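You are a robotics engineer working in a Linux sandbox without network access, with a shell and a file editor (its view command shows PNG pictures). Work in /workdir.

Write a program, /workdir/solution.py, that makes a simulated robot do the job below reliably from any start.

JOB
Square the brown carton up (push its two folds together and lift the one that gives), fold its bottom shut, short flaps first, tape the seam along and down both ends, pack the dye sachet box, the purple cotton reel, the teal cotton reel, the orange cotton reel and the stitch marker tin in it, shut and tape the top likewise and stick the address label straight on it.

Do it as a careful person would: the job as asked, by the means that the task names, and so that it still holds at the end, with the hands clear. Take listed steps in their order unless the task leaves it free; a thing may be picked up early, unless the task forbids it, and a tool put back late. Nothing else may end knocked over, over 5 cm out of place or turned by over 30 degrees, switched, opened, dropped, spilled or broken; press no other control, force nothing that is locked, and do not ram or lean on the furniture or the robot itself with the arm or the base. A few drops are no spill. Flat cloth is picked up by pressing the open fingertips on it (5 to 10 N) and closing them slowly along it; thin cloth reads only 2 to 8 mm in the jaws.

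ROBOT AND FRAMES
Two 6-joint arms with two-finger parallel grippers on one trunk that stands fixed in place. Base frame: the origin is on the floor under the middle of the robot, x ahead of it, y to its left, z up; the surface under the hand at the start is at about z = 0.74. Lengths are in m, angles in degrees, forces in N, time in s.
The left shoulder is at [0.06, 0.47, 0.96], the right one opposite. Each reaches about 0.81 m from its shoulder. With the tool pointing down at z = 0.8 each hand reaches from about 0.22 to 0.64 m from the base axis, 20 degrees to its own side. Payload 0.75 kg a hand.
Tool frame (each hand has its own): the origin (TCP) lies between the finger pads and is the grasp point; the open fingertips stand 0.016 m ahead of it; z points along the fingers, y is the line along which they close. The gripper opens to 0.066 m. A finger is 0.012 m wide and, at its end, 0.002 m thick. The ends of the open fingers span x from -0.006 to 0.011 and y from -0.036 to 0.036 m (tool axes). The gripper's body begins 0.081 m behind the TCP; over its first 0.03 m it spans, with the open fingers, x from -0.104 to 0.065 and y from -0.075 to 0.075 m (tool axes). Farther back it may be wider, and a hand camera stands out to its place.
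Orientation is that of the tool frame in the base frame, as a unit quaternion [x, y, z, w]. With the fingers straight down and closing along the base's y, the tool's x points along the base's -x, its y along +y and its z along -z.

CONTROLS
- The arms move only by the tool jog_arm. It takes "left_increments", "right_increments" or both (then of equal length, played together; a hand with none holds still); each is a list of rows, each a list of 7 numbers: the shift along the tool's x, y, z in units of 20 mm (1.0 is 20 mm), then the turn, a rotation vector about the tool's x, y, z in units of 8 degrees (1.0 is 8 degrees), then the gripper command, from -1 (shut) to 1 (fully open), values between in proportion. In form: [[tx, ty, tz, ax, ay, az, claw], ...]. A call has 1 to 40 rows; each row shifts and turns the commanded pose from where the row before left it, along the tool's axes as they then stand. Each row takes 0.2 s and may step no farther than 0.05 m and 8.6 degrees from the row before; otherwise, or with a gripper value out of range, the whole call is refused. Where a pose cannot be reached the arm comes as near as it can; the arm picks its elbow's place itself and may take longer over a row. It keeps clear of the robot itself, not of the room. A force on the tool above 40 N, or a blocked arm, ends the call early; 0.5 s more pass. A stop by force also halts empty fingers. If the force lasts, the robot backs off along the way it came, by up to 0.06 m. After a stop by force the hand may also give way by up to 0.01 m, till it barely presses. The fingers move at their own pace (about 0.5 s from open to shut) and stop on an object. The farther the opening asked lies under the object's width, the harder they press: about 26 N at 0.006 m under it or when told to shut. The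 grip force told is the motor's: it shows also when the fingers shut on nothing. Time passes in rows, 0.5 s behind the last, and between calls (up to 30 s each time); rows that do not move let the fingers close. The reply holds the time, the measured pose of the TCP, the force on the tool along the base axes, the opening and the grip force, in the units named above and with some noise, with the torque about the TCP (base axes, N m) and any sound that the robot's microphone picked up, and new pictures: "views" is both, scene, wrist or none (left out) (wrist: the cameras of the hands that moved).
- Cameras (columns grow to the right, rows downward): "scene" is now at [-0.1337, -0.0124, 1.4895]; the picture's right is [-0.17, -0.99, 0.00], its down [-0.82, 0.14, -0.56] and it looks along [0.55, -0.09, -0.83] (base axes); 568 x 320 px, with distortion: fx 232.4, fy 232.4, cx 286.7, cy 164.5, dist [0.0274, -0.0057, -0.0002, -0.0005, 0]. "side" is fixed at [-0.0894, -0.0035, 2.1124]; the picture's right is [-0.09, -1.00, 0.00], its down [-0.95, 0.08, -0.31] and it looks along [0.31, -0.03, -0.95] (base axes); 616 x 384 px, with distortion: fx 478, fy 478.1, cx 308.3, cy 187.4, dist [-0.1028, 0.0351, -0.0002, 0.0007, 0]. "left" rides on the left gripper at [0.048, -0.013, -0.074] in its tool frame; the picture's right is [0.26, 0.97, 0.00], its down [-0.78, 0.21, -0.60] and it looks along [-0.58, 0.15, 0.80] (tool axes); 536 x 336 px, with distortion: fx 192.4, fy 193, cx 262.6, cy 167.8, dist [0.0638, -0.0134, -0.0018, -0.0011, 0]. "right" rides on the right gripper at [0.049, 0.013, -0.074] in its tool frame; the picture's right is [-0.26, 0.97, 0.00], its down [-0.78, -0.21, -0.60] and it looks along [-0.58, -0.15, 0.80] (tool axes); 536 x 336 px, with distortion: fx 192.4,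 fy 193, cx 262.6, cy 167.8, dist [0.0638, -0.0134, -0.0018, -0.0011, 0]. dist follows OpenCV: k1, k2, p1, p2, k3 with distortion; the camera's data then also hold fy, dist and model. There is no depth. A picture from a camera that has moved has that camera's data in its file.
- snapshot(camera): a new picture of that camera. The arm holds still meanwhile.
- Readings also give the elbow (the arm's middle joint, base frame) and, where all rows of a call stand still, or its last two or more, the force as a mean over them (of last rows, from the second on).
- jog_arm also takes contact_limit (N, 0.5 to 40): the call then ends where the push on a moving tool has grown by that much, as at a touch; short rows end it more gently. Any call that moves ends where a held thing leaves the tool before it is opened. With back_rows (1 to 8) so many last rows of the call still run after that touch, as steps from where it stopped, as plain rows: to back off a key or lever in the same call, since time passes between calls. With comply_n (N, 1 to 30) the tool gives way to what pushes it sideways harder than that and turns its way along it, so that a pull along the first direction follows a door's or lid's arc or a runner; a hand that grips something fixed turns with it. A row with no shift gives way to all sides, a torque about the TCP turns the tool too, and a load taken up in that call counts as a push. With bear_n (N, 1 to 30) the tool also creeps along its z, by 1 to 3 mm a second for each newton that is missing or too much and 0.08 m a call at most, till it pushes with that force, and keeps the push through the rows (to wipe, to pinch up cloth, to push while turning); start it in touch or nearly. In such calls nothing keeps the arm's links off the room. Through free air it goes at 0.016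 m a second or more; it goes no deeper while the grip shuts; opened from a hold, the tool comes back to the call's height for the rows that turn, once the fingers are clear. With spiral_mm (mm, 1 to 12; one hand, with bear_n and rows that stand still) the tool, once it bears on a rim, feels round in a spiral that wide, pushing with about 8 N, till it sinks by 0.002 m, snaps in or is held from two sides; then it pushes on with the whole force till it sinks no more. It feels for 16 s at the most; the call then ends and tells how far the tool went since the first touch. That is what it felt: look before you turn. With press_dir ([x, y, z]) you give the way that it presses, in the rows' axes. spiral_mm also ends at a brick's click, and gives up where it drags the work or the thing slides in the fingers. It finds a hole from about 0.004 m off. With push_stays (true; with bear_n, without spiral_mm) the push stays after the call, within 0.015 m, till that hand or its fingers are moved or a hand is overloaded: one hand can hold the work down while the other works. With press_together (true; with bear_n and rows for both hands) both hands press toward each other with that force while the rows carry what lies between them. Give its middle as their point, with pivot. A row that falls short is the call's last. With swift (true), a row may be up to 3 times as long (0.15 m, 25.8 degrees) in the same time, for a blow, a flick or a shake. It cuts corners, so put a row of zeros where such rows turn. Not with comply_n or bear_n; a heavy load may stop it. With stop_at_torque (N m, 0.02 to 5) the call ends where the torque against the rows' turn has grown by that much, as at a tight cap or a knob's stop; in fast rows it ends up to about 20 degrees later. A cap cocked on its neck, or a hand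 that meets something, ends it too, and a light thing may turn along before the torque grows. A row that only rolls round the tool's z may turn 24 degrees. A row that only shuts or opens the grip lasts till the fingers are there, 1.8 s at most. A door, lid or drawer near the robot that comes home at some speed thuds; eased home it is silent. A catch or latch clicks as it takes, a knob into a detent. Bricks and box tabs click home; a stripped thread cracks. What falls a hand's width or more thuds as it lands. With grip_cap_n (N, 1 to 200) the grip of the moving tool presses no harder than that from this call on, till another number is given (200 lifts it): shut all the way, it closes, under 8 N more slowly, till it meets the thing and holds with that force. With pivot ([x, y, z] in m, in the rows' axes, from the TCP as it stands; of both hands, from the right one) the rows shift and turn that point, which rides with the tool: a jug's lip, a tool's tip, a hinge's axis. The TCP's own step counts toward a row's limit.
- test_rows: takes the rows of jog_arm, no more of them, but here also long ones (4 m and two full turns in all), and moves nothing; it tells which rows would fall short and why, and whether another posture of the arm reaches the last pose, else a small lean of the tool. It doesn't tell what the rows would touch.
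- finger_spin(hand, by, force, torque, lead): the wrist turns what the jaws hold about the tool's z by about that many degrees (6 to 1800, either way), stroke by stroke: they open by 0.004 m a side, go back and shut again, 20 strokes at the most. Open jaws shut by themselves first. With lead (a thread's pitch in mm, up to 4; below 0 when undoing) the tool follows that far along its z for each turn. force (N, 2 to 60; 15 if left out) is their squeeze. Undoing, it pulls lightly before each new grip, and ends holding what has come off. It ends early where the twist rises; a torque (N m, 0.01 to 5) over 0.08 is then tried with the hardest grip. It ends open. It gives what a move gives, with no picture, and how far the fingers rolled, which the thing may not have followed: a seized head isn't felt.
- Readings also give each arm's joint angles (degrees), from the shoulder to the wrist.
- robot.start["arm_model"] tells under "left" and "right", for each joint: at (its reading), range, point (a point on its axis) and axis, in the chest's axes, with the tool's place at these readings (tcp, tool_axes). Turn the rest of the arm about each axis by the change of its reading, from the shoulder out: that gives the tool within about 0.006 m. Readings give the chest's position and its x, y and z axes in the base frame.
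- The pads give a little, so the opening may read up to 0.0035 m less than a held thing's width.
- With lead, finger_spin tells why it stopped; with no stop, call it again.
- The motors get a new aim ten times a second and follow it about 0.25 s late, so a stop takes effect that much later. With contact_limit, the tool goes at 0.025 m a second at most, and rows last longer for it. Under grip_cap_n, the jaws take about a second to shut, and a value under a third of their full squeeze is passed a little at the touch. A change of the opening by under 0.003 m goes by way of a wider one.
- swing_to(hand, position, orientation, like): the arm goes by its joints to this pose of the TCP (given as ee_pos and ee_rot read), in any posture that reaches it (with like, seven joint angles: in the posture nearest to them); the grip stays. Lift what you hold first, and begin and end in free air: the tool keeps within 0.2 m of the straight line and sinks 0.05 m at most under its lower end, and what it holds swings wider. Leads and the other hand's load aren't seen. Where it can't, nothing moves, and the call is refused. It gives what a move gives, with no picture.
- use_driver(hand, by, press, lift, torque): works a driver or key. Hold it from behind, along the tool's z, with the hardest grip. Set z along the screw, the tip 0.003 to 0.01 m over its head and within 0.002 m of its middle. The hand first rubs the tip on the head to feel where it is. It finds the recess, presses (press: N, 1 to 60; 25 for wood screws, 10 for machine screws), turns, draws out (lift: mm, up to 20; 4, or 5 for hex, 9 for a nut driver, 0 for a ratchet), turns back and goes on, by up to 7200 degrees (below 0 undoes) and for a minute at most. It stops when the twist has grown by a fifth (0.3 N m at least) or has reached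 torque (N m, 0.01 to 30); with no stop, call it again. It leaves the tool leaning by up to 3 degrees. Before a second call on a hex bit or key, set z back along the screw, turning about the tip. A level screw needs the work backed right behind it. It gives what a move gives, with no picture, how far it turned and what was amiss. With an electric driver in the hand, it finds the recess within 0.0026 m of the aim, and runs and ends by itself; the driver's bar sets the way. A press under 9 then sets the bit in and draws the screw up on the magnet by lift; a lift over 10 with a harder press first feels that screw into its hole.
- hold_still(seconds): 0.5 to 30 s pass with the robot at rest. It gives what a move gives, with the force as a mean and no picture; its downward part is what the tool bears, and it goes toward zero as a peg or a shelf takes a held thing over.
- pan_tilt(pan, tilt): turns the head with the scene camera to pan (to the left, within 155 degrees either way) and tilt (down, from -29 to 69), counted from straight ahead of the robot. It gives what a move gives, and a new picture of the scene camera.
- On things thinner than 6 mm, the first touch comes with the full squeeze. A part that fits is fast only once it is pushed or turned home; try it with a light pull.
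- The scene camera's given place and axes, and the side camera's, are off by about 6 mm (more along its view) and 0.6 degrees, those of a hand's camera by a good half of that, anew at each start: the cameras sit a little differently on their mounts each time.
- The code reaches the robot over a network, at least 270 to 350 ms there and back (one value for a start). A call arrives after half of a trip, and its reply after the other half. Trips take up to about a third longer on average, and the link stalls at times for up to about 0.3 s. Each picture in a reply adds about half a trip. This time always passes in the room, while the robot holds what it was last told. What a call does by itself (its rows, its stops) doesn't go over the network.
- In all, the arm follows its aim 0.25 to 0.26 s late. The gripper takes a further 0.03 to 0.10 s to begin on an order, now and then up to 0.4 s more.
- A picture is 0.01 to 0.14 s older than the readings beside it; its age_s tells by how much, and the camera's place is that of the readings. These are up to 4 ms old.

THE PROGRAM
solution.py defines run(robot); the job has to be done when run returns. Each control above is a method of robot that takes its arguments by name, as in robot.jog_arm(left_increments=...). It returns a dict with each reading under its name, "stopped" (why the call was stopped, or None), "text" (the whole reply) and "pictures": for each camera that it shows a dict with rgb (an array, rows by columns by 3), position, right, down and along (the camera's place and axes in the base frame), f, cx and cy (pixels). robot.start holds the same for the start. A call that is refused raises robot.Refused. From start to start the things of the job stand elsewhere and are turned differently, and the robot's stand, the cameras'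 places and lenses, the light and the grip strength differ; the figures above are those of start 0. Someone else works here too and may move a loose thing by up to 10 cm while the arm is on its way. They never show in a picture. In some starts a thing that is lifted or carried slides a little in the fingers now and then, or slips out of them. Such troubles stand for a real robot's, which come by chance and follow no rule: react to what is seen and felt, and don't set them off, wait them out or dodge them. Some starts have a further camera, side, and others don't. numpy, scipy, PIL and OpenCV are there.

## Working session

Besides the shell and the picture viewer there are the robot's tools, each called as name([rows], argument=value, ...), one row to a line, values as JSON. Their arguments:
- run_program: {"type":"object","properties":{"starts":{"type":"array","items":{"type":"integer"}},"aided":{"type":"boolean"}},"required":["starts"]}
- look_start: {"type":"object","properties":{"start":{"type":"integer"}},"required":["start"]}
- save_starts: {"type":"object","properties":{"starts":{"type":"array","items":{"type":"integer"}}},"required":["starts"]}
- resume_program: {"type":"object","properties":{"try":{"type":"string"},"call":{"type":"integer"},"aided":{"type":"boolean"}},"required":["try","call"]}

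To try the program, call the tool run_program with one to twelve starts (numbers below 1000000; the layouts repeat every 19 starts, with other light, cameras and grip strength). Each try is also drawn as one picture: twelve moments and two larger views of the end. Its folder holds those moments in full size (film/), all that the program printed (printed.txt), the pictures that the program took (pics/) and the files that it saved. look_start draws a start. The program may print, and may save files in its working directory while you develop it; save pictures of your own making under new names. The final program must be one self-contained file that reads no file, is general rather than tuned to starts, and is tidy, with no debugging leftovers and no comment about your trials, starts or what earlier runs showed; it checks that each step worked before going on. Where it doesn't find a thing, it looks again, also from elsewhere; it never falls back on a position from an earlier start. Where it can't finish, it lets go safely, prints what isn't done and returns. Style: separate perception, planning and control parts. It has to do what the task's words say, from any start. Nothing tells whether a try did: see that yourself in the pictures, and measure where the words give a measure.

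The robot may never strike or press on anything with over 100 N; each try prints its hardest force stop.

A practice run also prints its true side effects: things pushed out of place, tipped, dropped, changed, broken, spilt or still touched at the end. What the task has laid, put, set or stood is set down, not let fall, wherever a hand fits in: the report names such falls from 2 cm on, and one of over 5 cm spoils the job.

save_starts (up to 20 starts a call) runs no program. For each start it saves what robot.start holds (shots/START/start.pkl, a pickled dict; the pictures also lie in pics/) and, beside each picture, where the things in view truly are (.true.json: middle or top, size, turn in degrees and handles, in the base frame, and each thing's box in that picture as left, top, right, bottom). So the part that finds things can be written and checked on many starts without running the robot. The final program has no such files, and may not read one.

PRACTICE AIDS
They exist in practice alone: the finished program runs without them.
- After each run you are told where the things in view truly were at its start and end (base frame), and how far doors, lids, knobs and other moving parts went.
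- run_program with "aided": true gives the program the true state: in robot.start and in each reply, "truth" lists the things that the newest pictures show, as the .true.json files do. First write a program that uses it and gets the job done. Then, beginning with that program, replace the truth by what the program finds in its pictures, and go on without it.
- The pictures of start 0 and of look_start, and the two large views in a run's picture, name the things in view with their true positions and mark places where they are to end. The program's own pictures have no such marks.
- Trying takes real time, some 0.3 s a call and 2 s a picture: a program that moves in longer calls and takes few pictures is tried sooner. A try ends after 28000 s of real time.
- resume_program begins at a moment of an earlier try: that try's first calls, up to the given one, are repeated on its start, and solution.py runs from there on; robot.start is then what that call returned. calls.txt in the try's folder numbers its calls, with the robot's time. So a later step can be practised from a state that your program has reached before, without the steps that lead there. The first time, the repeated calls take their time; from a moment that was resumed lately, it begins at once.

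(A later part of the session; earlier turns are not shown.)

```bash
cd /workdir; cat dev/src/5_job.py
```

```text
# ======================================================================================
# The job
# ======================================================================================

HEAD = (-10.0, 52.0)
UNSEEN = [block(shift(0.4, 0, TABLE), (1.0, 2.0, 0.14))]
LOW_THINGS = block(shift(0.4, 0, TABLE), (1.0, 2.0, 0.05))
THINGS = ("leaflet", "address label", "tape gun", *sorted(ITEMS, key=lambda name: "reel" not in name))
WIDTHS = {"tape gun": (0.023,), **{name: size[1:] for name, size in ITEMS.items()}}


@dataclass(frozen=True)
class Hold:
    """What a hand holds, a place for it on the table, and the hand's way down to that place."""
    name: str
    place: np.ndarray
    way: list


class Job:
    """The steps of the job, and what is known of the table."""

    def __init__(self, robot):
        self.arms = Arms(robot)
        self.calibration = Calibration()
        self.table = self.stations = None
        self.carton, self.doubts = None, []
        self.places, self.holds, self.used, self.taken_from = {}, {}, [], {}
        self.gun_grip, self.gun_home, self.gun_returns = HANGING_GRIP, None, 3
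        self.label_askew = 0.0

    def steps(self):
        """What each step does, and the step."""
        return [("look round", self.survey), ("square the carton and stand it on its top", self.erect),
                ("fold the bottom's short flaps", lambda: self.fold_short_flaps(self.stations.bottom)),
                ("fold the bottom's long flaps", self.fold_long_flaps), ("tape the bottom", self.tape),
                ("turn the carton upright", self.turn_upright), ("open the top wide", self.spread_long_flaps),
                *((f"pack the {name}", partial(self.pack, name)) for name in ITEMS),
                ("fold the top's short flaps", lambda: self.fold_short_flaps(self.stations.top)),
                ("fold the top's long flaps", self.fold_long_flaps), ("tape the top", self.tape),
                ("take the label", self.take_label), ("stick the label on", self.lay_label),
                ("smooth the label", self.smooth_label), ("take the hands clear", self.let_go)]

    def persist(self, step, tries=6):
        """Makes room and does a step; where that fails, frees the hands, looks at things afresh and tries again."""
        for attempt in range(tries):
            try:
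                if attempt:
                    self.let_go()
                    self.take_stock()
                self.return_gun()
                self.make_room()
                return step()
            except Failure as failure:
                if attempt == tries - 1:
                    raise
                print(f"Trying again: {failure}.")
                say("   @", *(f"{x.name}:{x.lineno}" for x in traceback.extract_tb(failure.__traceback__)[1:4]))  #DEV

    # ---- Getting about

    def obstacles(self, *without):
        if self.stations is None:
            return UNSEEN + [BASE_PLATE]
        return bulks(self.places, *without) + [BASE_PLATE, self.carton.bulk()]

    def travel(self, **poses):
        self.arms.travel(self.obstacles() + [LOW_THINGS], **poses)

    def approach(self, paths):
        """Takes the hands to the beginning of their paths and along them."""
        self.travel(**{side: path[0].pose for side, path in paths.items()})
        self.arms.grip(rows=2, **{side: path[0].opening for side, path in paths.items()})
        self.arms.move(STEADY, **paths)
        self.arms.settle(*paths)

    def let_go(self):
        """Puts back what the hands hold, and takes them out of the way."""
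        arms = self.arms
        for side in [side for side in self.holds if not self.grips(side, self.holds[side].name)]:
            print(f"The {self.holds.pop(side).name} has slipped from the fingers.")
            arms.hands[side].load = None
        low = [side for side in SIDES if clearance(apply(arms.goal(side).pose, hand_points()), self.obstacles()) < 0.03]
        for side in low:
            if arms.hands[side].load is None:
                arms.grip(**{side: max(0.05, arms.goal(side).opening)})
        for side in low:
            for back in (0.015, 0.0):
                with suppress(Failure):
                    arms.move(STEADY, **{side: shift(z=0.08) @ arms.goal(side).pose @ shift(z=-back)})
                    break
        for side in list(self.holds):
            self.put_back(side)
        for side in SIDES:
            self.travel(**{side: HOME[side]})

    # ---- Looking

    def look(self, camera):
        return self.calibration.correct(Shot(camera, *self.arms.snapshot(camera)))

    def survey(self):
        """Calibrates arms and cameras on the flat carton, finds the things and chooses where to work."""
        arms = self.arms
        for side in SIDES:
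            arms.swing(side, HOME[side])
        arms.grip(rows=1, left=FULL_OPENING, right=FULL_OPENING)
        arms.turn_head(*HEAD)
        shots = [self.look("scene")]
        self.calibration.balance(shots)
        flat = search_carton([self.calibration.correct(shots[0])], lying_carton(placed(0.35, -0.1, TABLE, -90)), 0.25, range(-40, 41, 4))
        middle, views = origin(flat.pose), {}
        for side in SIDES:
            beside = np.array([0.38, middle[1] + 0.37 * OUTWARD[side], TABLE])
            poses = calibration_poses(side, middle + 0.04 * OUTWARD[side] * Y)
            for pose in poses + [lookout(side, beside, [beside + (-0.1, 0, 0.32)], UNSEEN)]:
                arms.travel(UNSEEN, **{side: pose})
                shots.append(self.look(side))
            views[side] = [shots[0], shots[-1]]
            arms.travel(UNSEEN, **{side: HOME[side]})
        self.calibration.balance(shots)
        self.carton, misfits = self.calibration.solve(shots, flat)
        if not confirmed(shots, self.carton, misfits):
            raise Failure("the flat carton is not to be seen")
        for side in SIDES:
            arms.hands[side].offsets = self.calibration.offsets[side]
        self.table = table_top(shots[0])
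        y = origin(self.carton.bed())[1]
        for name in THINGS:
            centre, radius = {"leaflet": ((0.55, y - 0.07), 0.15), "tape gun": ((0.42, y - 0.42), 0.2)}.get(name, ((0.38, y + 0.32), 0.3))
            self.notice(name, views["right" if name == "tape gun" else "left"], centre, radius)
        self.seek_missing()
        self.stations = choose_stations(self.carton.bed(), self.places, self.table)
        say("   stations", *((origin(p)[:2], round(heading(p))) for p in (self.carton.bed(), *vars(self.stations).values())))  #DEV

    def take_stock(self):
        """Finds the carton and the things anew."""
        if self.stations is not None:
            self.observe_carton()
            self.seek_missing()

    def notice(self, name, shots, centre, radius, **options):
        """Notes the place of a thing if the pictures show it."""
        place = find(shots, name, centre, radius, bulks(self.places, name) + [BASE_PLATE, self.carton.bulk()], **options)
        say("   ", name, None if place is None else (origin(place)[:2].round(3).tolist(), round(heading(place))), "%.2f" % find.score)  #DEV
        if place is not None:
            self.places[name] = place
        return place is not None

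    def review(self, shots):
        """Notes the new places of the things that the pictures show to have been moved."""
        for name in [name for name in THINGS[1:] if name in self.places]:
            centre = origin(self.places[name])
            if find(shots, name, centre, 0.012, self.obstacles(name)) is None:
                self.notice(name, shots, centre, 0.13)

    def seek_missing(self):
        for name in THINGS:
            if name not in [*self.places, *self.used] and not (self.seek(name) or self.take_out(name)) and name != "tape gun":
                raise Failure(f"the {name} is nowhere to be seen")

    def seek(self, name):
        """Looks for a thing all over the table, and returns whether it was found."""
        upturned = (False, True) if name == "tape gun" and self.gun_home is not None else (False,)
        for side in sorted(SIDES, key=lambda side: (side == "right") != (name in ("tape gun", "leaflet"))):
            for x, y in ((0.42, 0.25), (0.3, 0.1), (0.5, 0.08), (0.3, 0.38), (0.52, 0.38)):
                target = np.array([x, y * OUTWARD[side] - 0.1 * (side == "right"), TABLE])
                eyes = [target + (-back, 0, up) for up in (0.26, 0.32) for back in (0.04, 0.1)]
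                with suppress(Unreachable):
                    self.travel(**{side: lookout(side, target, eyes, self.obstacles(), self.arms.goal(side).pose)})
                if self.notice(name, [self.look(side)], target, 0.2, upturned=upturned):
                    return True
            self.travel(**{side: HOME[side]})
        return False

    def sight(self, name, shot):
        """Finds a thing in a close view, and returns the small motion from its expected place to the true one."""
        expected = self.places.pop(name)
        notice = partial(self.notice, name, [shot], origin(expected), upturned=[expected[2, 2] < 0])
        if notice(0.12) or notice(0.01, least=0.2):
            if name in ITEMS and apart(self.places[name], expected)[1] > 90:
                self.places[name] = self.places[name] @ turn(Z, 180)
            distance, angle = apart(self.places[name], expected)
            if distance < 0.012 and angle < 10:
                return self.places[name] @ inverse(expected)
        raise Failure(f"the {name} is not where it was")

    def expect(self, carton, *others):
        """Before the carton is handled: checks that it is still there, and notes what it should and may become."""
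        if not covers([self.look("scene")], self.carton):
            say("      before", covers.last)  #DEV
            raise Failure("the carton is not where it was")
        say("      before", covers.last)  #DEV
        self.carton, self.doubts = carton, [*others, self.carton]

    def observe_carton(self):
        """Looks at the carton with all three cameras and updates its model."""
        middle = origin(self.carton.pose)
        for back in (0.06, -0.02):
            eyes = {side: [(middle[0] - back, middle[1] + out * OUTWARD[side], middle[2] + up)
                           for out, up in ((0.2, 0.22), (0.26, 0.24), (0.34, 0.26))] for side in SIDES}
            shots = self.look_at({side: middle for side in SIDES}, eyes)
            carton = locate_carton(shots, [self.carton, *self.doubts])
            if carton is not None:
                say("   carton", origin(carton.pose), round(heading(carton.pose), 1), round(carton.skew, 1), np.round(carton.upper))  #DEV
                self.carton, self.doubts = carton, []
                self.review(shots)
                return
        raise Failure("the carton is not to be seen as it should be")

    def look_at(self, targets, eyes):
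        """Pictures from the head, and from each free hand of its target from one of its eyes."""
        eyes = {side: eyes[side] for side in SIDES if self.arms.hands[side].load is None}
        self.arms.grip(rows=1, **{side: FULL_OPENING for side in eyes})
        self.travel(**{side: lookout(side, targets[side], eyes[side], self.obstacles(), self.arms.goal(side).pose) for side in eyes})
        return [self.look(camera) for camera in (*eyes, "scene")]

    # ---- Loose things

    def grips(self, side, name):
        """Whether the fingers are as far apart as a thing is wide, standing or lying."""
        return any(abs(self.arms.opening(side) - width + 0.0017) < 0.005 for width in WIDTHS[name])

    def take(self, side, name, load, lift):
        """Closes a hand that is at its grasp, and lifts the thing."""
        arms, grasp = self.arms, self.arms.goal(side).pose
        arms.grip(**{side: 0.0})
        place = self.places.pop(name)
        if not self.grips(side, name):
            raise Failure(f"the fingers did not close on the {name}")
        self.holds[side] = Hold(name, place, [shift(z=lift) @ grasp, grasp])
        arms.hands[side].load = load
        arms.move(CAREFUL, **{side: shift(z=lift) @ grasp})

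    def set_down(self, side, way, opening):
        """Lowers what a hand holds along a way, and opens the hand."""
        arms = self.arms
        self.travel(**{side: way[0]})
        arms.move(CAREFUL, **{side: way[1:-1] + [shift(z=0.012) @ way[-1]]})
        arms.hands[side].load = None
        arms.move(GENTLE, **{side: way[-1]})
        if not self.grips(side, self.holds[side].name):
            raise Failure(f"the {self.holds[side].name} is no longer in the hand")
        arms.grip(**{side: opening})
        del self.holds[side]

    def put_back(self, side):
        hold = self.holds[side]
        self.set_down(side, hold.way, wide_enough(hold.name) if hold.name in ITEMS else FULL_OPENING)
        self.places[hold.name] = hold.place
        self.arms.move(STEADY, **{side: way_off(hold.name, hold.place, hold.way[-1])})
        self.notice(hold.name, [self.look(side)], origin(hold.place), 0.03)

    def pick(self, side, name, tilt):
        arms = self.arms
        grasp, ease = item_grasp(side, name, self.places[name], tilt, self.obstacles(name))
        say("   pick", name, tilt, round(ease, 1), side)  #DEV
        if ease < 0:
            raise Unreachable(f"the {side} hand cannot get at the {name}")
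        self.travel(**{side: hover(grasp)})
        arms.grip(rows=1, **{side: FULL_OPENING})
        shot = self.look(side)
        grasp = self.sight(name, shot) @ grasp
        lying = toppled(shot, name, self.places[name])
        if lying is not None:
            grasp, ease = item_grasp(side, name, lying, tilt, self.obstacles(name), lying=True)
            say("   lying", round(heading(lying)), round(ease, 1))  #DEV
            self.travel(**{side: hover(grasp)})
        arms.move(STEADY, **{side: grasp @ shift(z=-0.045)})
        arms.settle(side)
        self.sight(name, self.look(side))
        arms.grip(rows=1, **{side: wide_enough(name)})
        arms.move(GENTLE, **{side: grasp})
        self.taken_from[name] = self.places[name]
        self.take(side, name, ITEM_LOAD, 0.06)

    def take_out(self, name):
        """If a thing has fallen into the open carton, puts it back where it was taken from; returns whether it was there.

        Where the hand cannot get at it, it stays in the carton.
        """
        arms, carton, shots = self.arms, self.carton, []
        if name not in self.taken_from or carton.lower != SHUT:
            return False
        self.travel(right=HOME["right"])
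        for along in (-0.04, 0.04):
            eyes = apply(carton.pose, grid((along,), (0, 0.03, -0.03), (0.24, 0.27)))
            self.travel(left=lookout("left", origin(carton.pose), eyes, self.obstacles(), arms.goal("left").pose))
            shots.append(self.look("left"))
        packed = bulks({other: slot(carton, other) for other in self.used})
        place = find_inside(shots, name, carton, packed)
        say("   inside", name, place is not None and (apply(inverse(carton.pose), origin(place)).round(3), round(find.score, 2)))  #DEV
< truncated lines 295-331 >
...   self.travel(right=HOME["right"])
            self.pick("left", name, SLOTS[name][4])
            way = packing_way(self.carton, name)
            self.set_down("left", way, ITEMS[name][1] + 0.008)
            self.used.append(name)
            arms.move(STEADY, left=way[1])
            arms.move(STEADY, left=Goal(way[0], opening=FULL_OPENING))
            self.look("left")  #DEV
            say("   ", [(t["name"][:6], np.round(apply(inverse(self.carton.pose), np.array(t["centre"])) * 1000 + (0, 0, 52)).astype(int).tolist(), t.get("tilt")) for t in self.arms.robot.last.get("truth", []) if t["name"] in self.used[-1:]])  #DEV
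        if len(self.used) == len(ITEMS):
            self.observe_carton()

    # ---- Erecting and folding

    def drag(self, top, motion, opening):
        """Slides the carton over the table, pressing on a frame on its top."""
        above = self.carton.corners()[:, 2].max() + 0.07 - top[2, 3]
        approach, touch, drag, leave = sliding_goals(top, motion @ top, above, opening)
        self.travel(left=HOME["left"])
        self.approach({"right": approach})
        self.expect(replace(self.carton, pose=motion @ self.carton.pose))
        self.arms.touch(right=touch)
        self.arms.move(GENTLE, right=drag)
        self.arms.move(STEADY, right=leave)
        self.observe_carton()

    def draw_in(self):
        self.observe_carton()
        for _ in range(5):
            bed, middle = self.carton.bed(), shift(HALF_WIDTH, 0, FLAT_HEIGHT)
            distance, angle = apart(bed, self.stations.bed)
            if self.carton.skew > 10 or distance < 0.01 and angle < 4 and squaring_sweep().room(bed, [BASE_PLATE]) > 0.01:
                return
            self.drag(*flat_pull(bed @ middle, self.stations.bed @ middle), 0.0)
        raise Failure("the flat carton does not follow the fingers")

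    def square(self):
        self.draw_in()
        arms, bed = self.arms, self.carton.bed()
        if self.carton.skew < 74:
            approach, touch, squeeze, bend = (fold_goals(bed, part) for part in unfolding(self.carton.skew if self.carton.skew > 6 else FLAT_SKEW))
            self.approach(approach)
            self.expect(*(lying_carton(bed, skew) for skew in (82, 62, 42, 22)))
            arms.touch(**touch)
            arms.move(GENTLE, **squeeze)
            arms.move(GENTLE, **bend)
            arms.move(CAREFUL, **fold_goals(bed, FOLD_LEAVE))
            self.observe_carton()
        if not 74 <= self.carton.skew <= 106:
            raise Failure("the carton did not stay square")

    def turn_over(self, stages, turned):
        approach, squeeze = map(wall_goals, stages[:2])
        self.approach(approach)
        self.expect(turned)
        self.arms.move(GENTLE, **squeeze)
        slack = max(self.arms.slack(), 0)
        if slack > 0.0065:
            raise Failure("the carton's walls gave way")
        carry, lower, release = (wall_goals(part, slack) for part in stages[2:])
        self.arms.move(STEADY, **carry)
        say("      slack", round(slack * 1000, 1), round(self.arms.slack() * 1000, 1))  #DEV
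        if self.arms.slack() > 0.005:
            raise Failure("the carton has slipped from the fingers")
        self.arms.move(STEADY, **lower)
        self.arms.move(GENTLE, **release)
        self.observe_carton()

    def erect(self):
        if self.carton.lying:
            self.square()
            standing = replace(standing_carton(self.stations.pack), skew=self.carton.skew)
            self.turn_over(standing_up(self.carton, standing), standing)
        if self.carton.lying:
            raise Failure("the carton is still lying")

    def turn_upright(self):
        if self.carton.lower != SHUT:
            upright = replace(standing_carton(self.stations.pack, SHUT), skew=180 - self.carton.skew)
            self.turn_over(turning_upright(self.carton, upright), upright)
        if self.carton.lower != SHUT:
            raise Failure("the carton is still upside down")

    def fold_short_flaps(self, place):
        """Folds the short flaps in, and carries the carton by them to where it is taped."""
        arms, rim = self.arms, self.carton.rim
        approach, sweep, pinch = map(short_flap_goals, short_flap_fold(rim))
        folded = self.carton.with_flaps(short=98)
        self.approach(approach)
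        self.expect(folded)
        arms.move(CAREFUL, **sweep)
        arms.move(GENTLE, **pinch)
        if not all(CARD < arms.opening(side) < 4 * CARD for side in SIDES):
            raise Failure("the fingers did not pinch the short flaps to their walls")
        self.carton, self.doubts = replace(folded, pose=place).resting(), [folded]
        carry, release = map(short_flap_goals, short_flap_carry(rim, self.carton.rim))
        arms.move(CAREFUL, **carry)
        arms.move(STEADY, **release)
        self.observe_carton()

    def bend_long_flaps(self, goals, stages, rest):
        """Returns the angles at which the flaps have come to rest."""
        approach, bend, back = (goals(self.carton.rim, part) for part in stages)
        self.approach(approach)
        self.expect(self.carton.with_flaps(long=rest), self.carton.with_flaps(long=rest / 2))
        self.arms.move(GENTLE, **bend)
        self.arms.move(STEADY, **back)
        self.observe_carton()
        return self.carton.upper[::2]

    def fold_long_flaps(self):
        if min(self.bend_long_flaps(long_flap_goals, long_flap_fold(min(self.carton.upper[::2])), 46)) < 32:
            raise Failure("the long flaps did not stay folded")

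    def spread_long_flaps(self):
        if max(self.bend_long_flaps(spreading_goals, long_flap_spread(), SPREAD)) > -25:
            raise Failure("the long flaps did not stay open")

    # ---- Taping

    def take_gun(self):
        if "tape gun" not in self.places:
            raise Failure("the tape gun is nowhere to be seen")
        arms, place = self.arms, self.places["tape gun"]
        grasp = gun_grasp(place, self.obstacles("tape gun"))
        self.travel(right=gun_view(place, grasp))
        grasp = self.sight("tape gun", self.look("right")) @ grasp
        arms.move(STEADY, right=[shift(z=0.07) @ grasp, shift(z=0.05) @ grasp])
        self.sight("tape gun", self.look("right"))
        if self.gun_home is None:
            self.gun_home = self.places["tape gun"]
        arms.move(STEADY, right=shift(z=0.015) @ grasp)
        arms.settle("right")
        arms.touch(right=on_fingertips(grasp))
        arms.move(GENTLE, right=grasp)
        self.gun_grip = HANGING_GRIP
        self.take("right", "tape gun", gun_load(self.gun_grip), 0.17)
        grasp = gun_grasp(self.gun_home, self.obstacles())
        self.holds["right"] = Hold("tape gun", self.gun_home, [shift(z=0.17) @ grasp, grasp])

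    def turn_gun_over(self):
        """Raises the upturned gun by the end of its handle, and lays it down on its other side."""
        arms = self.arms
        handle = apply(self.places["tape gun"], GUN_HANDLE / 2)
        eyes = handle + grid((-0.04, -0.1, 0.0), (0, -0.06), (0.22, 0.28))
        self.travel(left=HOME["left"])
        self.travel(right=lookout("right", handle, eyes, self.obstacles(), arms.goal("right").pose))
        self.sight("tape gun", self.look("right"))
        rise, place, fall = turning_gun(self.places["tape gun"], self.gun_home, self.obstacles("tape gun"))
        self.approach({"right": [Goal(shift(z=up) @ rise[0], opening=FULL_OPENING) for up in (0.1, 0.025)]})
        arms.touch(right=on_fingertips(rise[0]))
        arms.move(GENTLE, right=rise[0])
        arms.grip(right=0.0)
        del self.places["tape gun"]
        if not self.grips("right", "tape gun"):
            raise Failure("the fingers did not close on the tape gun")
        arms.move(GENTLE, right=rise)
        arms.hands["right"].load = hanging_load(rise[-1])
        self.holds["right"] = Hold("tape gun", place, fall)
        self.put_back("right")

    def return_gun(self):
        """Brings a gun that has fallen back to where it lay, the same side up."""
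        while self.gun_returns and self.gun_home is not None and "tape gun" in self.places:
            distance, angle = apart(self.places["tape gun"], self.gun_home)
            if distance < 0.035 and angle < 20:
                return
            self.gun_returns -= 1
            if self.places["tape gun"][2, 2] < 0:
                self.turn_gun_over()
            else:
                self.take_gun()
                self.put_back("right")

    def roll(self, stages, pace=GENTLE):
        """Draws the gun through the stages and returns what was heard."""
        self.arms.sounds.clear()
        self.arms.move(pace, right=roller_goals(self.carton.rim, self.gun_grip, stages))
        gun_state(self)  #DEV
        return self.arms.sounds

    def tape(self):
        if self.carton.upper != SHUT or not self.is_taped():
            self.lay_tape()
            if self.carton.upper != SHUT or not self.is_taped():
                raise Failure("the tape does not run along the seam and down both ends")

    def lay_tape(self):
        arms, rim = self.arms, self.carton.rim
        self.take_gun()
        self.travel(right=roller_goal(rim, self.gun_grip, *TAPE_BESIDE).pose)
        hold = seam_hold(rim)
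        self.travel(left=hold[0].pose)
        self.expect(replace(self.carton, upper=SHUT))
        arms.move(STEADY, left=hold[1])
        arms.move(GENTLE, left=hold[2])
        self.roll(TAPE_READY, STEADY)
        grip = locate_gun([self.look("left"), self.look("scene")], arms.pose("right"), self.gun_grip)
        if grip is not None:
            self.gun_grip = grip
        self.roll(TAPE_FAR_WALL)
        self.roll(TAPE_FAR_HALF)
        arms.move(STEADY, left=seam_hold(rim, -0.095)[1])
        self.travel(left=side_hold(rim)[0].pose)
        arms.move(STEADY, left=side_hold(rim))
        self.roll(TAPE_NEAR_HALF)
        self.roll(TAPE_NEAR_WALL)
        self.roll(TAPE_CUT)
        self.roll(TAPE_LEAVE, STEADY)
        self.travel(right=roller_goal(rim, self.gun_grip, *TAPE_BESIDE).pose)
        arms.move(STEADY, left=side_hold(rim)[::-1])
        self.put_back("right")
        self.observe_carton()

    def is_taped(self):
        rim = self.carton.rim
        ends = {side: apply(rim, (-OUTWARD[side] * HALF_LENGTH, 0, -0.02)) for side in SIDES}
        eyes = {side: apply(rim, grid((0.23, 0.2, 0.17), (-0.09, -0.13), (0.09, 0.14)) * (-OUTWARD[side], -OUTWARD[side], 1)) for side in SIDES}
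        shares = taped_shares(self.look_at(ends, eyes), rim)
        say("   tape", shares.round(2))  #DEV
        return shares.min() > 0.85

    # ---- The label

    def make_way_for_label(self):
        """Slides the carton to where the label can be taken and laid on it; returns how far askew the fingers take it."""
        for _ in range(3):
            place = self.carton.place()
            askew, spot = choose_labelling(place, self.places, self.table)
            say("   askew", askew, origin(spot)[:2].round(2), spot is place)  #DEV
            if spot is place:
                break
            self.drag(self.carton.rim, spot @ inverse(place), FULL_OPENING)
        return askew

    def take_label(self):
        arms = self.arms
        if "address label" in self.places:
            self.label_askew = self.make_way_for_label()
            middle = origin(self.places["address label"]) + (LABEL_HEIGHT - TABLE) * Z
            eyes = [middle + (-0.08, 0.02, up) for up in (0.17, 0.22)]
            self.travel(right=HOME["right"])
            self.travel(left=lookout("left", middle, eyes, self.obstacles(), arms.goal("left").pose))
            self.sight("address label", self.look("left"))
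            frame = shift(z=LABEL_HEIGHT - TABLE) @ self.places["address label"]
            self.approach({"left": label_goals(frame, self.label_askew, LABEL_APPROACH)})
            arms.move(GENTLE, left=label_goals(frame, self.label_askew, LABEL_PINCH + LABEL_PEEL))
            arms.hands["left"].load = LABEL_LOAD
            self.places["label feeder"] = self.places.pop("address label")
            self.used.append("address label")

    def lay_label(self):
        """The left hand lays the label down, and slides its glued finger out while the right one holds the label."""
        arms, frame = self.arms, self.carton.rim @ LABEL_ON_RIM
        self.take_label()
        if arms.hands["left"].load is None:
            return
        self.approach({"right": smoothing_goals("right", frame, SMOOTH_READY)})
        self.approach({"left": label_goals(frame, self.label_askew, LABEL_ARRIVE)})
        error = locate_label([self.look("right"), self.look("scene")], held_label(frame, LABEL_ARRIVE[-1]), 5)
        if error is None:
            arms.hands["left"].load = None
            self.used.remove("address label")
            del self.places["label feeder"]
            raise Failure("the label is not in the fingers")
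        aim = frame @ inverse(error) if abs(heading(error)) > 3.5 or length(origin(error)) > 0.008 else frame
        arms.move(GENTLE, left=label_goals(aim, self.label_askew, LABEL_LAY))
        self.hold_label("right")
        arms.hands["left"].load = None
        arms.move(GENTLE, left=label_goals(aim, self.label_askew, LABEL_LEAVE))

    def hold_label(self, side):
        goals = partial(smoothing_goals, side, self.carton.rim @ LABEL_ON_RIM)
        self.arms.move(CAREFUL, **{side: goals(SMOOTH_DOWN)})
        self.arms.touch(**{side: goals(SMOOTH_TOUCH)})
        self.arms.move(GENTLE, **{side: goals(SMOOTH_HOLD)})

    def smooth_label(self):
        """Each hand rubs its half of the label outwards while the other one holds the carton."""
        arms, frame = self.arms, self.carton.rim @ LABEL_ON_RIM
        for side in ("right", "left"):
            if not arms.goal(side).push.any():
                self.approach({side: smoothing_goals(side, frame, SMOOTH_DOWN[:1])})
                self.hold_label(side)
        for side in SIDES:
            arms.move(GENTLE, **{side: smoothing_goals(side, frame, SMOOTH_RUB + SMOOTH_HOLD * (side == "left"))})
        arms.move(STEADY, **{side: smoothing_goals(side, frame, SMOOTH_DOWN[::-1]) for side in SIDES})
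        self.observe_carton()
        error = locate_label([self.look(camera) for camera in (*SIDES, "scene")], self.carton.rim @ LABEL_ON_RIM, 0.5)
        if error is None or abs(heading(error)) > 6:
            print("The label does not lie straight on the carton.")


def run(robot):
    job = Job(robot)
    steps = job.steps()
    for index, (_, step) in enumerate(steps):
        try:
            job.persist(step)
        except Failure as failure:
            print(f"Stopped: {failure}. Not done: {', '.join(what for what, _ in steps[index:])}.")
            with suppress(Failure):
                job.let_go()
            return
    print("The carton is packed, taped and labelled.")
```

```bash
cd /workdir; ls runs/102_start18; cat runs/102_start18/printed.txt | cut -c1-220 | head -80; sed -n 535,625p dev/src/3_planning.py
```

```text
calls.txt
film
film.png
log.pkl
log.txt
pics
printed.txt
solution.py

def gun_view(place, grasp):
    """Where the hand's camera has the gun in view before it is taken."""
    return shift(*0.04 * place[:3, 0] + 0.15 * Z) @ grasp


def way_off(name, place, grasp):
    """The poses that take the open hand from a thing to where its camera has it in view."""
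    if name == "tape gun":
        return [shift(z=0.07) @ grasp, gun_view(place, grasp)]
    return [grasp @ shift(z=-0.04), hover(grasp)]


def gun_load(grip):
    def drum(centre, radius, half, count):
        return np.array([centre + (radius * cos(angle), radius * sin(angle), side)
                         for angle in np.arange(count) * 360 / count for side in (-half, half)])

    outline = np.vstack([grid((-0.15, -0.1), (-0.028, -0.006), (-0.016, 0.016)), drum(GUN_HUB, ROLL_RADIUS, 0.025, 12),
                         drum(GUN_ROLLER, ROLLER_RADIUS, 0.028, 6), [(0.09, -0.052, -0.029)]])
    return Load(GUN_WEIGHT, apply(inverse(grip), GUN_CENTRE), apply(inverse(grip), outline))


def roller_goal(rim, grip, along, height, lean, push=(0.0, 0.0), aside=0.0):
    """The roller's axle across the seam; the handle leans forward from upright; push is along and up."""
    gun = aimed((along, aside, height), -Y, sin(lean) * X - cos(lean) * Z) @ shift(*-GUN_ROLLER)
    return Goal(gun @ grip, np.array([push[0], 0, push[1]]), apply(inverse(grip), GUN_ROLLER)).within(rim)


def roller_goals(rim, grip, stages):
    return [roller_goal(rim, grip, *stage) for stage in stages]


TAPE_BESIDE = (0.12, 0.03, 0, (0, 0), -0.16)
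TAPE_READY = [(0.145, -0.01, 0, (0, 0), -0.11), (0.145, -0.035, -2)]
TAPE_FAR_WALL = [(0.135, -0.045, -4), (0.128, -0.045, -4, (-9, 0)), (0.128, 0.0, -4, (-9, 0))]
TAPE_FAR_HALF = [(0.127, 0.012, -2, (-5, 0)), (0.122, 0.024, 0, (-1, 0)), (0.086, 0.024, 4), (0.084, 0.015, 6, (-1, -10)),
                 (0.05, 0.015, 12, (-1, -10)), (0.0, 0.015, 15, (-1, -10))]
TAPE_NEAR_HALF = [(-0.115, 0.015, 20, (-1, -10)), (-0.14, 0.012, 26, (0, -3))]
TAPE_NEAR_WALL = [(-0.145, 0.005, 47), (-0.138, 0.0, 54), (-0.128, 0.0, 57, (11, -1), 0.004), (-0.128, -0.04, 57, (11, 0), 0.004)]
TAPE_CUT = [(-0.126, -0.048, 38, (12, 0), 0.004)]
TAPE_LEAVE = [(-0.135, -0.05, 40), (-0.15, -0.04, 40), (-0.15, 0.05, 35)]


def seam_hold(rim, along=-0.075):
    """Holds both long flaps down near the end where the tape finishes."""
    return [press_goal(rim, np.array([along, 0, height]), X, 45, force)
            for height, force in ((0.1, 0), (0.06, 0), (0.0, 16))]


def side_hold(rim):
    """Holds the carton beside the gun's way."""
    return [press_goal(rim, np.array([-0.01, aside, height]), -Y, 50, force)
            for aside, height, force in ((0.09, 0.05, 0), (0.06, 0.015, 0), (0.06, 0.0, 20))]


# ---- The label -----------------------------------------------------------------------
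# Its frame has x from the end that stands out of the feeder to the other end.

LABEL_ON_RIM = shift(y=0.03)
PINCHED = 0.014 - LABEL_LENGTH / 2
LABEL_DROOP = 15


def label_goals(frame, askew, stages):
    """The left hand's fingers above one another; a stage gives their tips' place along and above the label, their pitch and the opening.

    They pitch about the label's cross axis, so that they do not twist it when they hold it askew.
    """
    grip = turn(Z, askew) @ fingertips((0, 0, 0), X, -Y)
    return [Goal(shift(along, 0, height) @ turn(Y, pitch + (pitch - 15) * abs(askew) / 90) @ grip, opening=opening).within(frame)
            for along, height, pitch, opening in stages]


LABEL_APPROACH = [(PINCHED - 0.04, 0.06, 19, 0.02), (PINCHED - 0.03, 0, 19, 0.02)]
LABEL_PINCH = [(PINCHED, 0, 19, 0.02)] + [(PINCHED, 0, 19, 0.0)] * 4
LABEL_PEEL = [(PINCHED - 0.005, 0.02, 19, 0.0), (PINCHED - 0.01, 0.05, 19, 0.0), (PINCHED - 0.03, 0.11, 15, 0.0)]
LABEL_ARRIVE = [(-0.034, 0.1, 15, 0.0), (-0.034, 0.06, 15, 0.0)]
LABEL_LAY = [(-0.034, 0.044, 15, 0.0), (-0.039, 0.03, 17, 0.0), (-0.0425, 0.016, 21, 0.0), (PINCHED, 0.007, 26, 0.0)]
LABEL_LEAVE = [(PINCHED, 0.01, 26, 0.008)] * 3 + [(-0.072, 0.012, 31, 0.008), (-0.085, 0.03, 34, 0.008), (-0.09, 0.07, 30, 0.008)]
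LABEL_LOAD = Load(0.0, np.zeros(3), grid((-0.038, 0.038), (0, 0.03), (0.06, 0.11)))


def held_label(frame, stage):
    """Where the label hangs while the hand is at a stage."""
    along, height, pitch, _ = stage
    return frame @ shift(along, 0, height) @ turn(Y, pitch + LABEL_DROOP) @ shift(-PINCHED)


def smoothing_goals(side, frame, stages):
    """A hand's fingertips side by side on the label; a stage gives their place towards the hand's end, their height and their force."""
```

```bash
cd /workdir; cat dev/src/4_control.py; cat dev/harness.py
```

```text
# ======================================================================================
# Control
# ======================================================================================

# The joints are soft: degrees by which they give way under the arm's own weight, under
# friction, and for each newton metre that the tool exerts.
SAG = np.array([0.0, 1.68, 1.8, 5.9, 1.14, 0.0])
FRICTION = np.array([0.16, 0.21, 0.17, 0.17, 0.14, 0.12])
LOAD_FRICTION = np.array([0.0, 0.97, 0.71, 0.0, 1.3, 0.0])
SOFTNESS = np.array([0.74, 0.2, 0.2, 0.7, 0.3, 4.0])

ROW_SHIFT, ROW_TURN, CALL_ROWS = 0.02, 8.0, 40
LONGEST_ROW = (0.048, 8.3)


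def lever(axes, points, place, force):
    """The torque about each joint of a force at a place."""
    return np.sum(np.cross(place - points, force) * axes, axis=1)


class Hand:
    """One arm: where it is meant to be, and the command that brings its soft joints there.

    The offsets of its joints hold everywhere. The trim, found by its readings, and the bias,
    found by touch, hold for the work at hand.
    """

    def __init__(self, side):
        self.side = side
        self.offsets = np.zeros(6)
        self.goal = None
        self.joints = None
        self.commanded = None
        self.sense = np.zeros(6)
        self.trim = np.zeros(6)
        self.bias = np.zeros(3)
        self.load = None

    def yield_of(self, joints, goal):
        """Degrees by which each joint stays behind its command, and its band of friction."""
        pose, axes, points = chain(self.side, joints)
        weight = (1.155 * lever(axes, points, points[2], -Z) * (np.arange(6) < 2)
                  + 0.064 * lever(axes, points, points[3], -Z)
                  + lever(axes, points, points[3] + 0.1 * pose[:3, 2], -Z))
        torque = lever(axes, points, apply(pose, goal.contact), goal.push)
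        if self.load is not None:
            torque += lever(axes, points, apply(pose, self.load.centre), self.load.weight * Z)
        return SOFTNESS * torque - SAG * weight, FRICTION + LOAD_FRICTION * np.abs(weight)

    def command(self, goal):
        """Makes a goal the present one and returns the pose to command for it."""
        joints = joints_for(self.side, goal.pose)
        self.sense = np.clip(self.sense + 5 * (joints - self.joints), -1, 1)
        self.goal, self.joints = goal, joints
        behind, friction = self.yield_of(joints, goal)
        return shift(*self.bias) @ tool_pose(self.side, joints - self.offsets + behind + self.sense * friction + self.trim)


class Arms:
    """Moves both arms along paths of goals, given in true base coordinates."""

    def __init__(self, robot):
        self.robot = robot
        self.reading = robot.start
        self.hands = {side: Hand(side) for side in SIDES}
        self.sounds = []
        for side, hand in self.hands.items():
            hand.goal = Goal(self.pose(side), opening=FULL_OPENING)
            self._adopt_reading(side)

    # ---- Readings

    def read_pose(self, side):
        pose = shift(*self.reading[f"{side}_ee_pos"])
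        pose[:3, :3] = Rotation.from_quat(self.reading[f"{side}_ee_rot"]).as_matrix()
        return pose

    def pose(self, side):
        """Where the TCP truly is."""
        hand = self.hands[side]
        return shift(*-hand.bias) @ tool_pose(side, joints_for(side, self.read_pose(side)) + hand.offsets)

    def goal(self, side):
        return self.hands[side].goal

    def opening(self, side):
        return self.reading[f"{side}_opening"]

    def slack(self):
        """How much nearer to the middle between them the hands are than their goals."""
        return (apart(*(self.goal(side).pose for side in SIDES))[0] - apart(*map(self.pose, SIDES))[0]) / 2

    def snapshot(self, camera):
        """A new picture, and the joint readings of the arm that carries its camera."""
        reply = self.robot.snapshot(camera=camera)
        joints = joints_for(camera, self.read_pose(camera)) if camera in SIDES else None
        return reply["pictures"][camera], joints

    # ---- Moves

    def turn_head(self, pan, tilt):
        self._call(self.robot.pan_tilt, pan=pan, tilt=tilt)

    def wait(self, seconds):
        self._call(self.robot.hold_still, seconds=seconds)

    def swing(self, side, pose):
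        """Lets the robot find its own way through free air to a pose."""
        hand = self.hands[side]
        hand.joints, hand.sense, hand.trim = joints_for(side, pose), np.zeros(6), np.zeros(6)
        target = hand.command(Goal(pose, opening=hand.goal.opening))
        self._call(self.robot.swing_to, hand=side, position=origin(target).tolist(),
                   orientation=Rotation.from_matrix(target[:3, :3]).as_quat().tolist(),
                   like=np.insert(hand.joints, 2, 0.0).tolist())
        hand.commanded = target

    def move(self, pace=BRISK, **paths):
        """Moves one hand or both in straight lines through the given goals or poses."""
        self._play(straight_rows({side: self.goal(side) for side in paths}, {side: goals_of(side, path) for side, path in paths.items()}, pace))

    def travel(self, obstacles, **poses):
        """Moves one hand or both by their joints, round the obstacles and a hand that stays."""
        for side, hand in self.hands.items():
            if side in poses:
                hand.trim, hand.bias = np.zeros(6), np.zeros(3)
            else:
                obstacles = obstacles + hand_bulk(hand.goal.pose) + (hand.load.bulk(hand.goal.pose) if hand.load else [])
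        self._play({side: joint_rows(side, self.goal(side), within_reach(side, pose), obstacles, self.hands[side].load)
                    for side, pose in poses.items()})

    def grip(self, rows=4, **openings):
        self._play({side: [replace(self.goal(side), opening=opening)] * rows for side, opening in openings.items()})

    def settle(self, *sides):
        """Trims the commands of hands in free air until they read as being at their goals."""
        for _ in range(3):
            off = [side for side in sides if apart(self.pose(side), self.goal(side).pose)[0] > 0.0025]
            if not off:
                return
            for side in off:
                hand = self.hands[side]
                error = np.clip(hand.joints - joints_for(side, self.pose(side)), -1.5, 1.5)
                hand.trim += error
                hand.sense = np.where(np.abs(error) > 0.12, np.sign(error), hand.sense)
            self._play({side: [self.goal(side)] * 2 for side in off})

    def touch(self, **goals):
        """Lowers the hands till they stop following, and takes their goals to be at that height."""
        for side in goals:
            self.hands[side].bias = 0.004 * Z
        self.move(GENTLE, **goals)
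        free = list(goals)
        for _ in range(8):
            heights = {side: origin(self.read_pose(side))[2] for side in free}
            for side in free:
                self.hands[side].bias -= 0.0025 * Z
            self._play({side: [self.goal(side)] for side in free})
            free = [side for side in free if heights[side] - origin(self.read_pose(side))[2] > 0.001]
            if not free:
                break
        else:
            raise Failure("the fingers did not meet what they were to touch")
        for side in goals:
            hand = self.hands[side]
            hand.bias = min((hand.bias + origin(self.pose(side)) - origin(hand.goal.pose))[2], 0.006) * Z
        say("      touch", *(f"{side[0]} {1000 * self.hands[side].bias[2]:.1f}" for side in goals))  #DEV

    def _adopt_reading(self, side):
        """Takes the pose that a hand reads as its goal and command."""
        hand = self.hands[side]
        hand.bias = np.zeros(3)
        hand.goal = Goal(self.pose(side), opening=hand.goal.opening)
        hand.joints, hand.commanded = joints_for(side, hand.goal.pose), self.read_pose(side)
        hand.sense, hand.trim = np.zeros(6), np.zeros(6)

    def _call(self, control, **arguments):
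        try:
            self.reading = control(**arguments)
        except self.robot.Refused as refusal:
            raise Unreachable(f"the robot refused a move ({refusal})") from refusal
        for line in self.reading["text"].splitlines():
            if line.startswith("heard:"):
                self.sounds += [sound.strip() for sound in line[len("heard:"):].split(",")]

    def _play(self, rows):
        """Plays one goal per row for each hand, split further where the robot's limits ask for it."""
        for side, goals in rows.items():
            check_path(side, [goal.pose for goal in goals], self.hands[side].joints)
        increments = {side: [] for side in rows}
        for index in range(max(map(len, rows.values()))):
            goals = {side: path[min(index, len(path) - 1)] for side, path in rows.items()}
            spans = {side: (self.hands[side].commanded, self.hands[side].command(goal)) for side, goal in goals.items()}
            parts = int(max(np.max(np.divide(apart(*span), LONGEST_ROW)) for span in spans.values())) + 1
            for side, (start, end) in spans.items():
                stops = [blend(start, end, part / parts) for part in range(parts + 1)]
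                for step in (inverse(a) @ b for a, b in itertools.pairwise(stops)):
                    claw = np.clip(2 * goals[side].opening / FULL_OPENING - 1, -1, 1)
                    increments[side].append([*origin(step) / ROW_SHIFT, *twist(step) / ROW_TURN, claw])
                self.hands[side].commanded = end
        for first in range(0, len(increments[next(iter(rows))]), CALL_ROWS):
            self._call(self.robot.jog_arm, **{f"{side}_increments": np.array(table[first:first + CALL_ROWS]).tolist()
                                              for side, table in increments.items()})
            if self.reading["stopped"] or "out of reach" in self.reading["text"]:
                self._recover()

    def _recover(self):
        """After a move that ended early, makes both hands stay where they are."""
        reason = self.reading["stopped"] or "a pose was out of reach"
        for side in SIDES:
            self._adopt_reading(side)
        for side in SIDES:
            try:
                self.swing(side, self.goal(side).pose)
            except Unreachable:
                self._adopt_reading(side)
        raise Failure(reason.split(";")[0])


# ---- development harness (not part of the final program) ----
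import pickle, base64, traceback, sys, time as _time, builtins
np.set_printoptions(precision=4, suppress=True, linewidth=220)
_LOG = open("log.txt", "w")
def say(*a):
    _LOG.write(" ".join(str(x) for x in a) + "\n"); _LOG.flush()
def _pack(o):
    if isinstance(o, (_Rec,)): return None
    if isinstance(o, dict): return {k: _pack(v) for k, v in o.items() if k != "pictures"}
    if isinstance(o, (list, tuple, set)): return type(o)(_pack(v) for v in o)
    if type(o).__name__ in globals() and hasattr(o, "__dict__"): return {"__c": type(o).__name__, "d": _pack(vars(o))}
    return o
def _unpack(o):
    if isinstance(o, dict) and "__c" in o:
        x = object.__new__(globals()[o["__c"]]); x.__dict__.update(_unpack(o["d"])); return x
    if isinstance(o, dict): return {k: _unpack(v) for k, v in o.items()}
    if isinstance(o, (list, tuple, set)): return type(o)(_unpack(v) for v in o)
    return o
def _carton(T):
    o = [n[13:].replace(" flap", "").replace("bottom", "B").replace("top", "T").replace(" wall", "W").replace("front", "f").replace("back", "b").replace("left", "l").replace("right", "r").replace(" ", "") + "=%.0f" % t["now"] for n, t in T.items() if n.startswith("brown carton ") and "now" in t and abs(t["now"]) > 1.5]
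    c, i = T.get("brown carton"), T.get("brown carton inside")
    return (f"in {i['top']} yaw {i['yaw']} " if i else "") + (f"tilt {c['tilt']} " if c else "") + " ".join(sorted(o))
class _Rec:
    def __init__(s, robot, n):
        s.robot, s.start, s.Refused, s.n, s.log, s.job, s.last = robot, robot.start, robot.Refused, n, [], None, robot.start
    def __getattr__(s, name):
        def call(**kw):
            if WATCH and name == "jog_arm": kw.setdefault("views", WATCH)
            s.n += 1
            try: r = getattr(s.robot, name)(**kw)
            except s.Refused as e: say(s.n, "REFUSED", name, e); raise
            s.last = r
            f = sys._getframe(1); where = []
            while f and len(where) < 2:
                if not f.f_code.co_qualname.startswith(("Arms", "run", "_", "<")) and "<" not in f.f_code.co_name: where.append(f"{f.f_code.co_name}:{f.f_lineno}")
                f = f.f_back
            pics = {c: dict(p, rgb=cv2.imencode(".png", p["rgb"])[1].tobytes()) for c, p in (r.get("pictures") or {}).items()}
            job = s.job
            s.log.append(dict(n=s.n, name=name, where=where, r={k: v for k, v in r.items() if k != "pictures"}, pics=pics,
                              cal=job and _pack(job.calibration), goal=job and {h: _pack(job.arms.goal(h)) for h in SIDES}))
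            if ("survey" in str(where) or where[0].startswith("travel") or name == "snapshot" and not WATCH) and not r.get("stopped") and "out of reach" not in r["text"]: return r
            line = f"{s.n} t{r.get('time_s',0):.0f} {where[0] if where else ''} {name[:4]}"
            if name == "snapshot": line += " " + kw["camera"]
            for h in SIDES:
                if job and (h + "_increments" in kw or kw.get("hand") == h):
                    job.arms.reading = r; p, g = job.arms.pose(h), job.arms.goal(h).pose
                    line += f" | {h[0]} {np.round(origin(p), 3)} e{np.round((origin(p) - origin(g)) * 1000).astype(int)} r{apart(p, g)[1]:.1f}"
                    if job.arms.goal(h).push.any(): line += f" F{np.round(r[h + '_wrist_force']).astype(int)} T{length(r[h + '_wrist_torque']):.2f}"
                    if job.arms.goal(h).opening < 0.065: line += f" o{r[h + '_opening']:.4f}"
            say(line)
            for l in r["text"].split("\n"):
                if not l.startswith(("time_s", "left_", "right_", "chest", "head", "left joints", "right joints", "stops so")) and l.strip() and l not in ("stopped: None", "taken"): say("    TEXT", l[:200])
            T = {t["name"]: t for t in r.get("truth", [])}
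            if pics and T and "survey" not in str(where) and _carton(T) not in ("", getattr(s, "_said", None)): s._said = _carton(T); say("      TRUE", s._said)
            return r
        call.__name__ = name
        return call
def print(*a):
    say("PRINT", *a); builtins.print(*a)
def run(robot):
    state = _unpack(pickle.loads(base64.b64decode(STATE))) if STATE else None
    rec = _Rec(robot, state["n"] if state else 0); marks = {}
    if state:
        job = state["job"]; job.arms.robot = rec; job.arms.reading = robot.start
        for k, v in vars(Job(rec)).items(): job.__dict__.setdefault(k, v)
    else: job = Job(rec)
    rec.job = job
    try:
        for k, (name, step) in enumerate(job.steps() + [("end", lambda: None)]):
            if state and k < {n: i for i, (n, _) in enumerate(job.steps())}.get(state["name"], 1 if state["k"] < 3 else 99): continue
            marks[k] = dict(k=k, n=rec.n, name=name, job=_pack(job))
            if k >= STOP: break
            say(f"== {k} {name} (call {rec.n})"); job.persist(step, TRIES)
        if "extra" in globals():
            extra(job); marks[99] = dict(k=99, n=rec.n, name="extra", job=_pack(job))
    except Exception as e:
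        say("EXC", type(e).__name__, str(e)[:130], "@", " ".join(f"{x.name}:{x.lineno}" for x in traceback.extract_tb(e.__traceback__)[2:]))
    finally:
        pickle.dump(dict(log=rec.log, marks=marks, job=_pack(job)), open("log.pkl", "wb"))
def gun_state(job):
    if not job.arms.robot.start.get("truth"): return say("   >>", job.arms.sounds)
    job.look("right"); g = {t["name"]: t for t in job.arms.robot.last.get("truth", [])}.get("red tape gun")
    if not g: return say("   >>", job.arms.sounds)
    d = np.array(g["handles"][0]) - g["centre"]; G0 = job.arms.pose("right") @ inverse(job.gun_grip)
    def res(x):
        G = spin(x) @ G0
        return np.r_[(G[:3, :3] @ [-0.0934, -0.017, 0] - d) * 1000, np.degrees(np.arccos(np.clip(G[2, 2], -1, 1))) - g["tilt"], wrap(heading(G) - g["yaw"]) * np.hypot(G[0, 0], G[1, 0]) * 0.5]
    G = spin(least_squares(res, np.zeros(3) + 0.1).x) @ G0; G[:3, 3] = np.array(g["centre"])
    i = {t["name"]: t for t in job.arms.robot.last.get("truth", [])}.get("brown carton inside")
    L = inverse(job.carton.rim) @ G; B = inverse(job.carton.rim) @ G0
    say("   >> roller", np.round(apply(L, GUN_ROLLER) * 1000).astype(int), "believed", np.round(apply(B, GUN_ROLLER) * 1000).astype(int), "lean %.0f" % np.degrees(np.arctan2(L[0, 0], -L[2, 0])), job.arms.sounds)
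```

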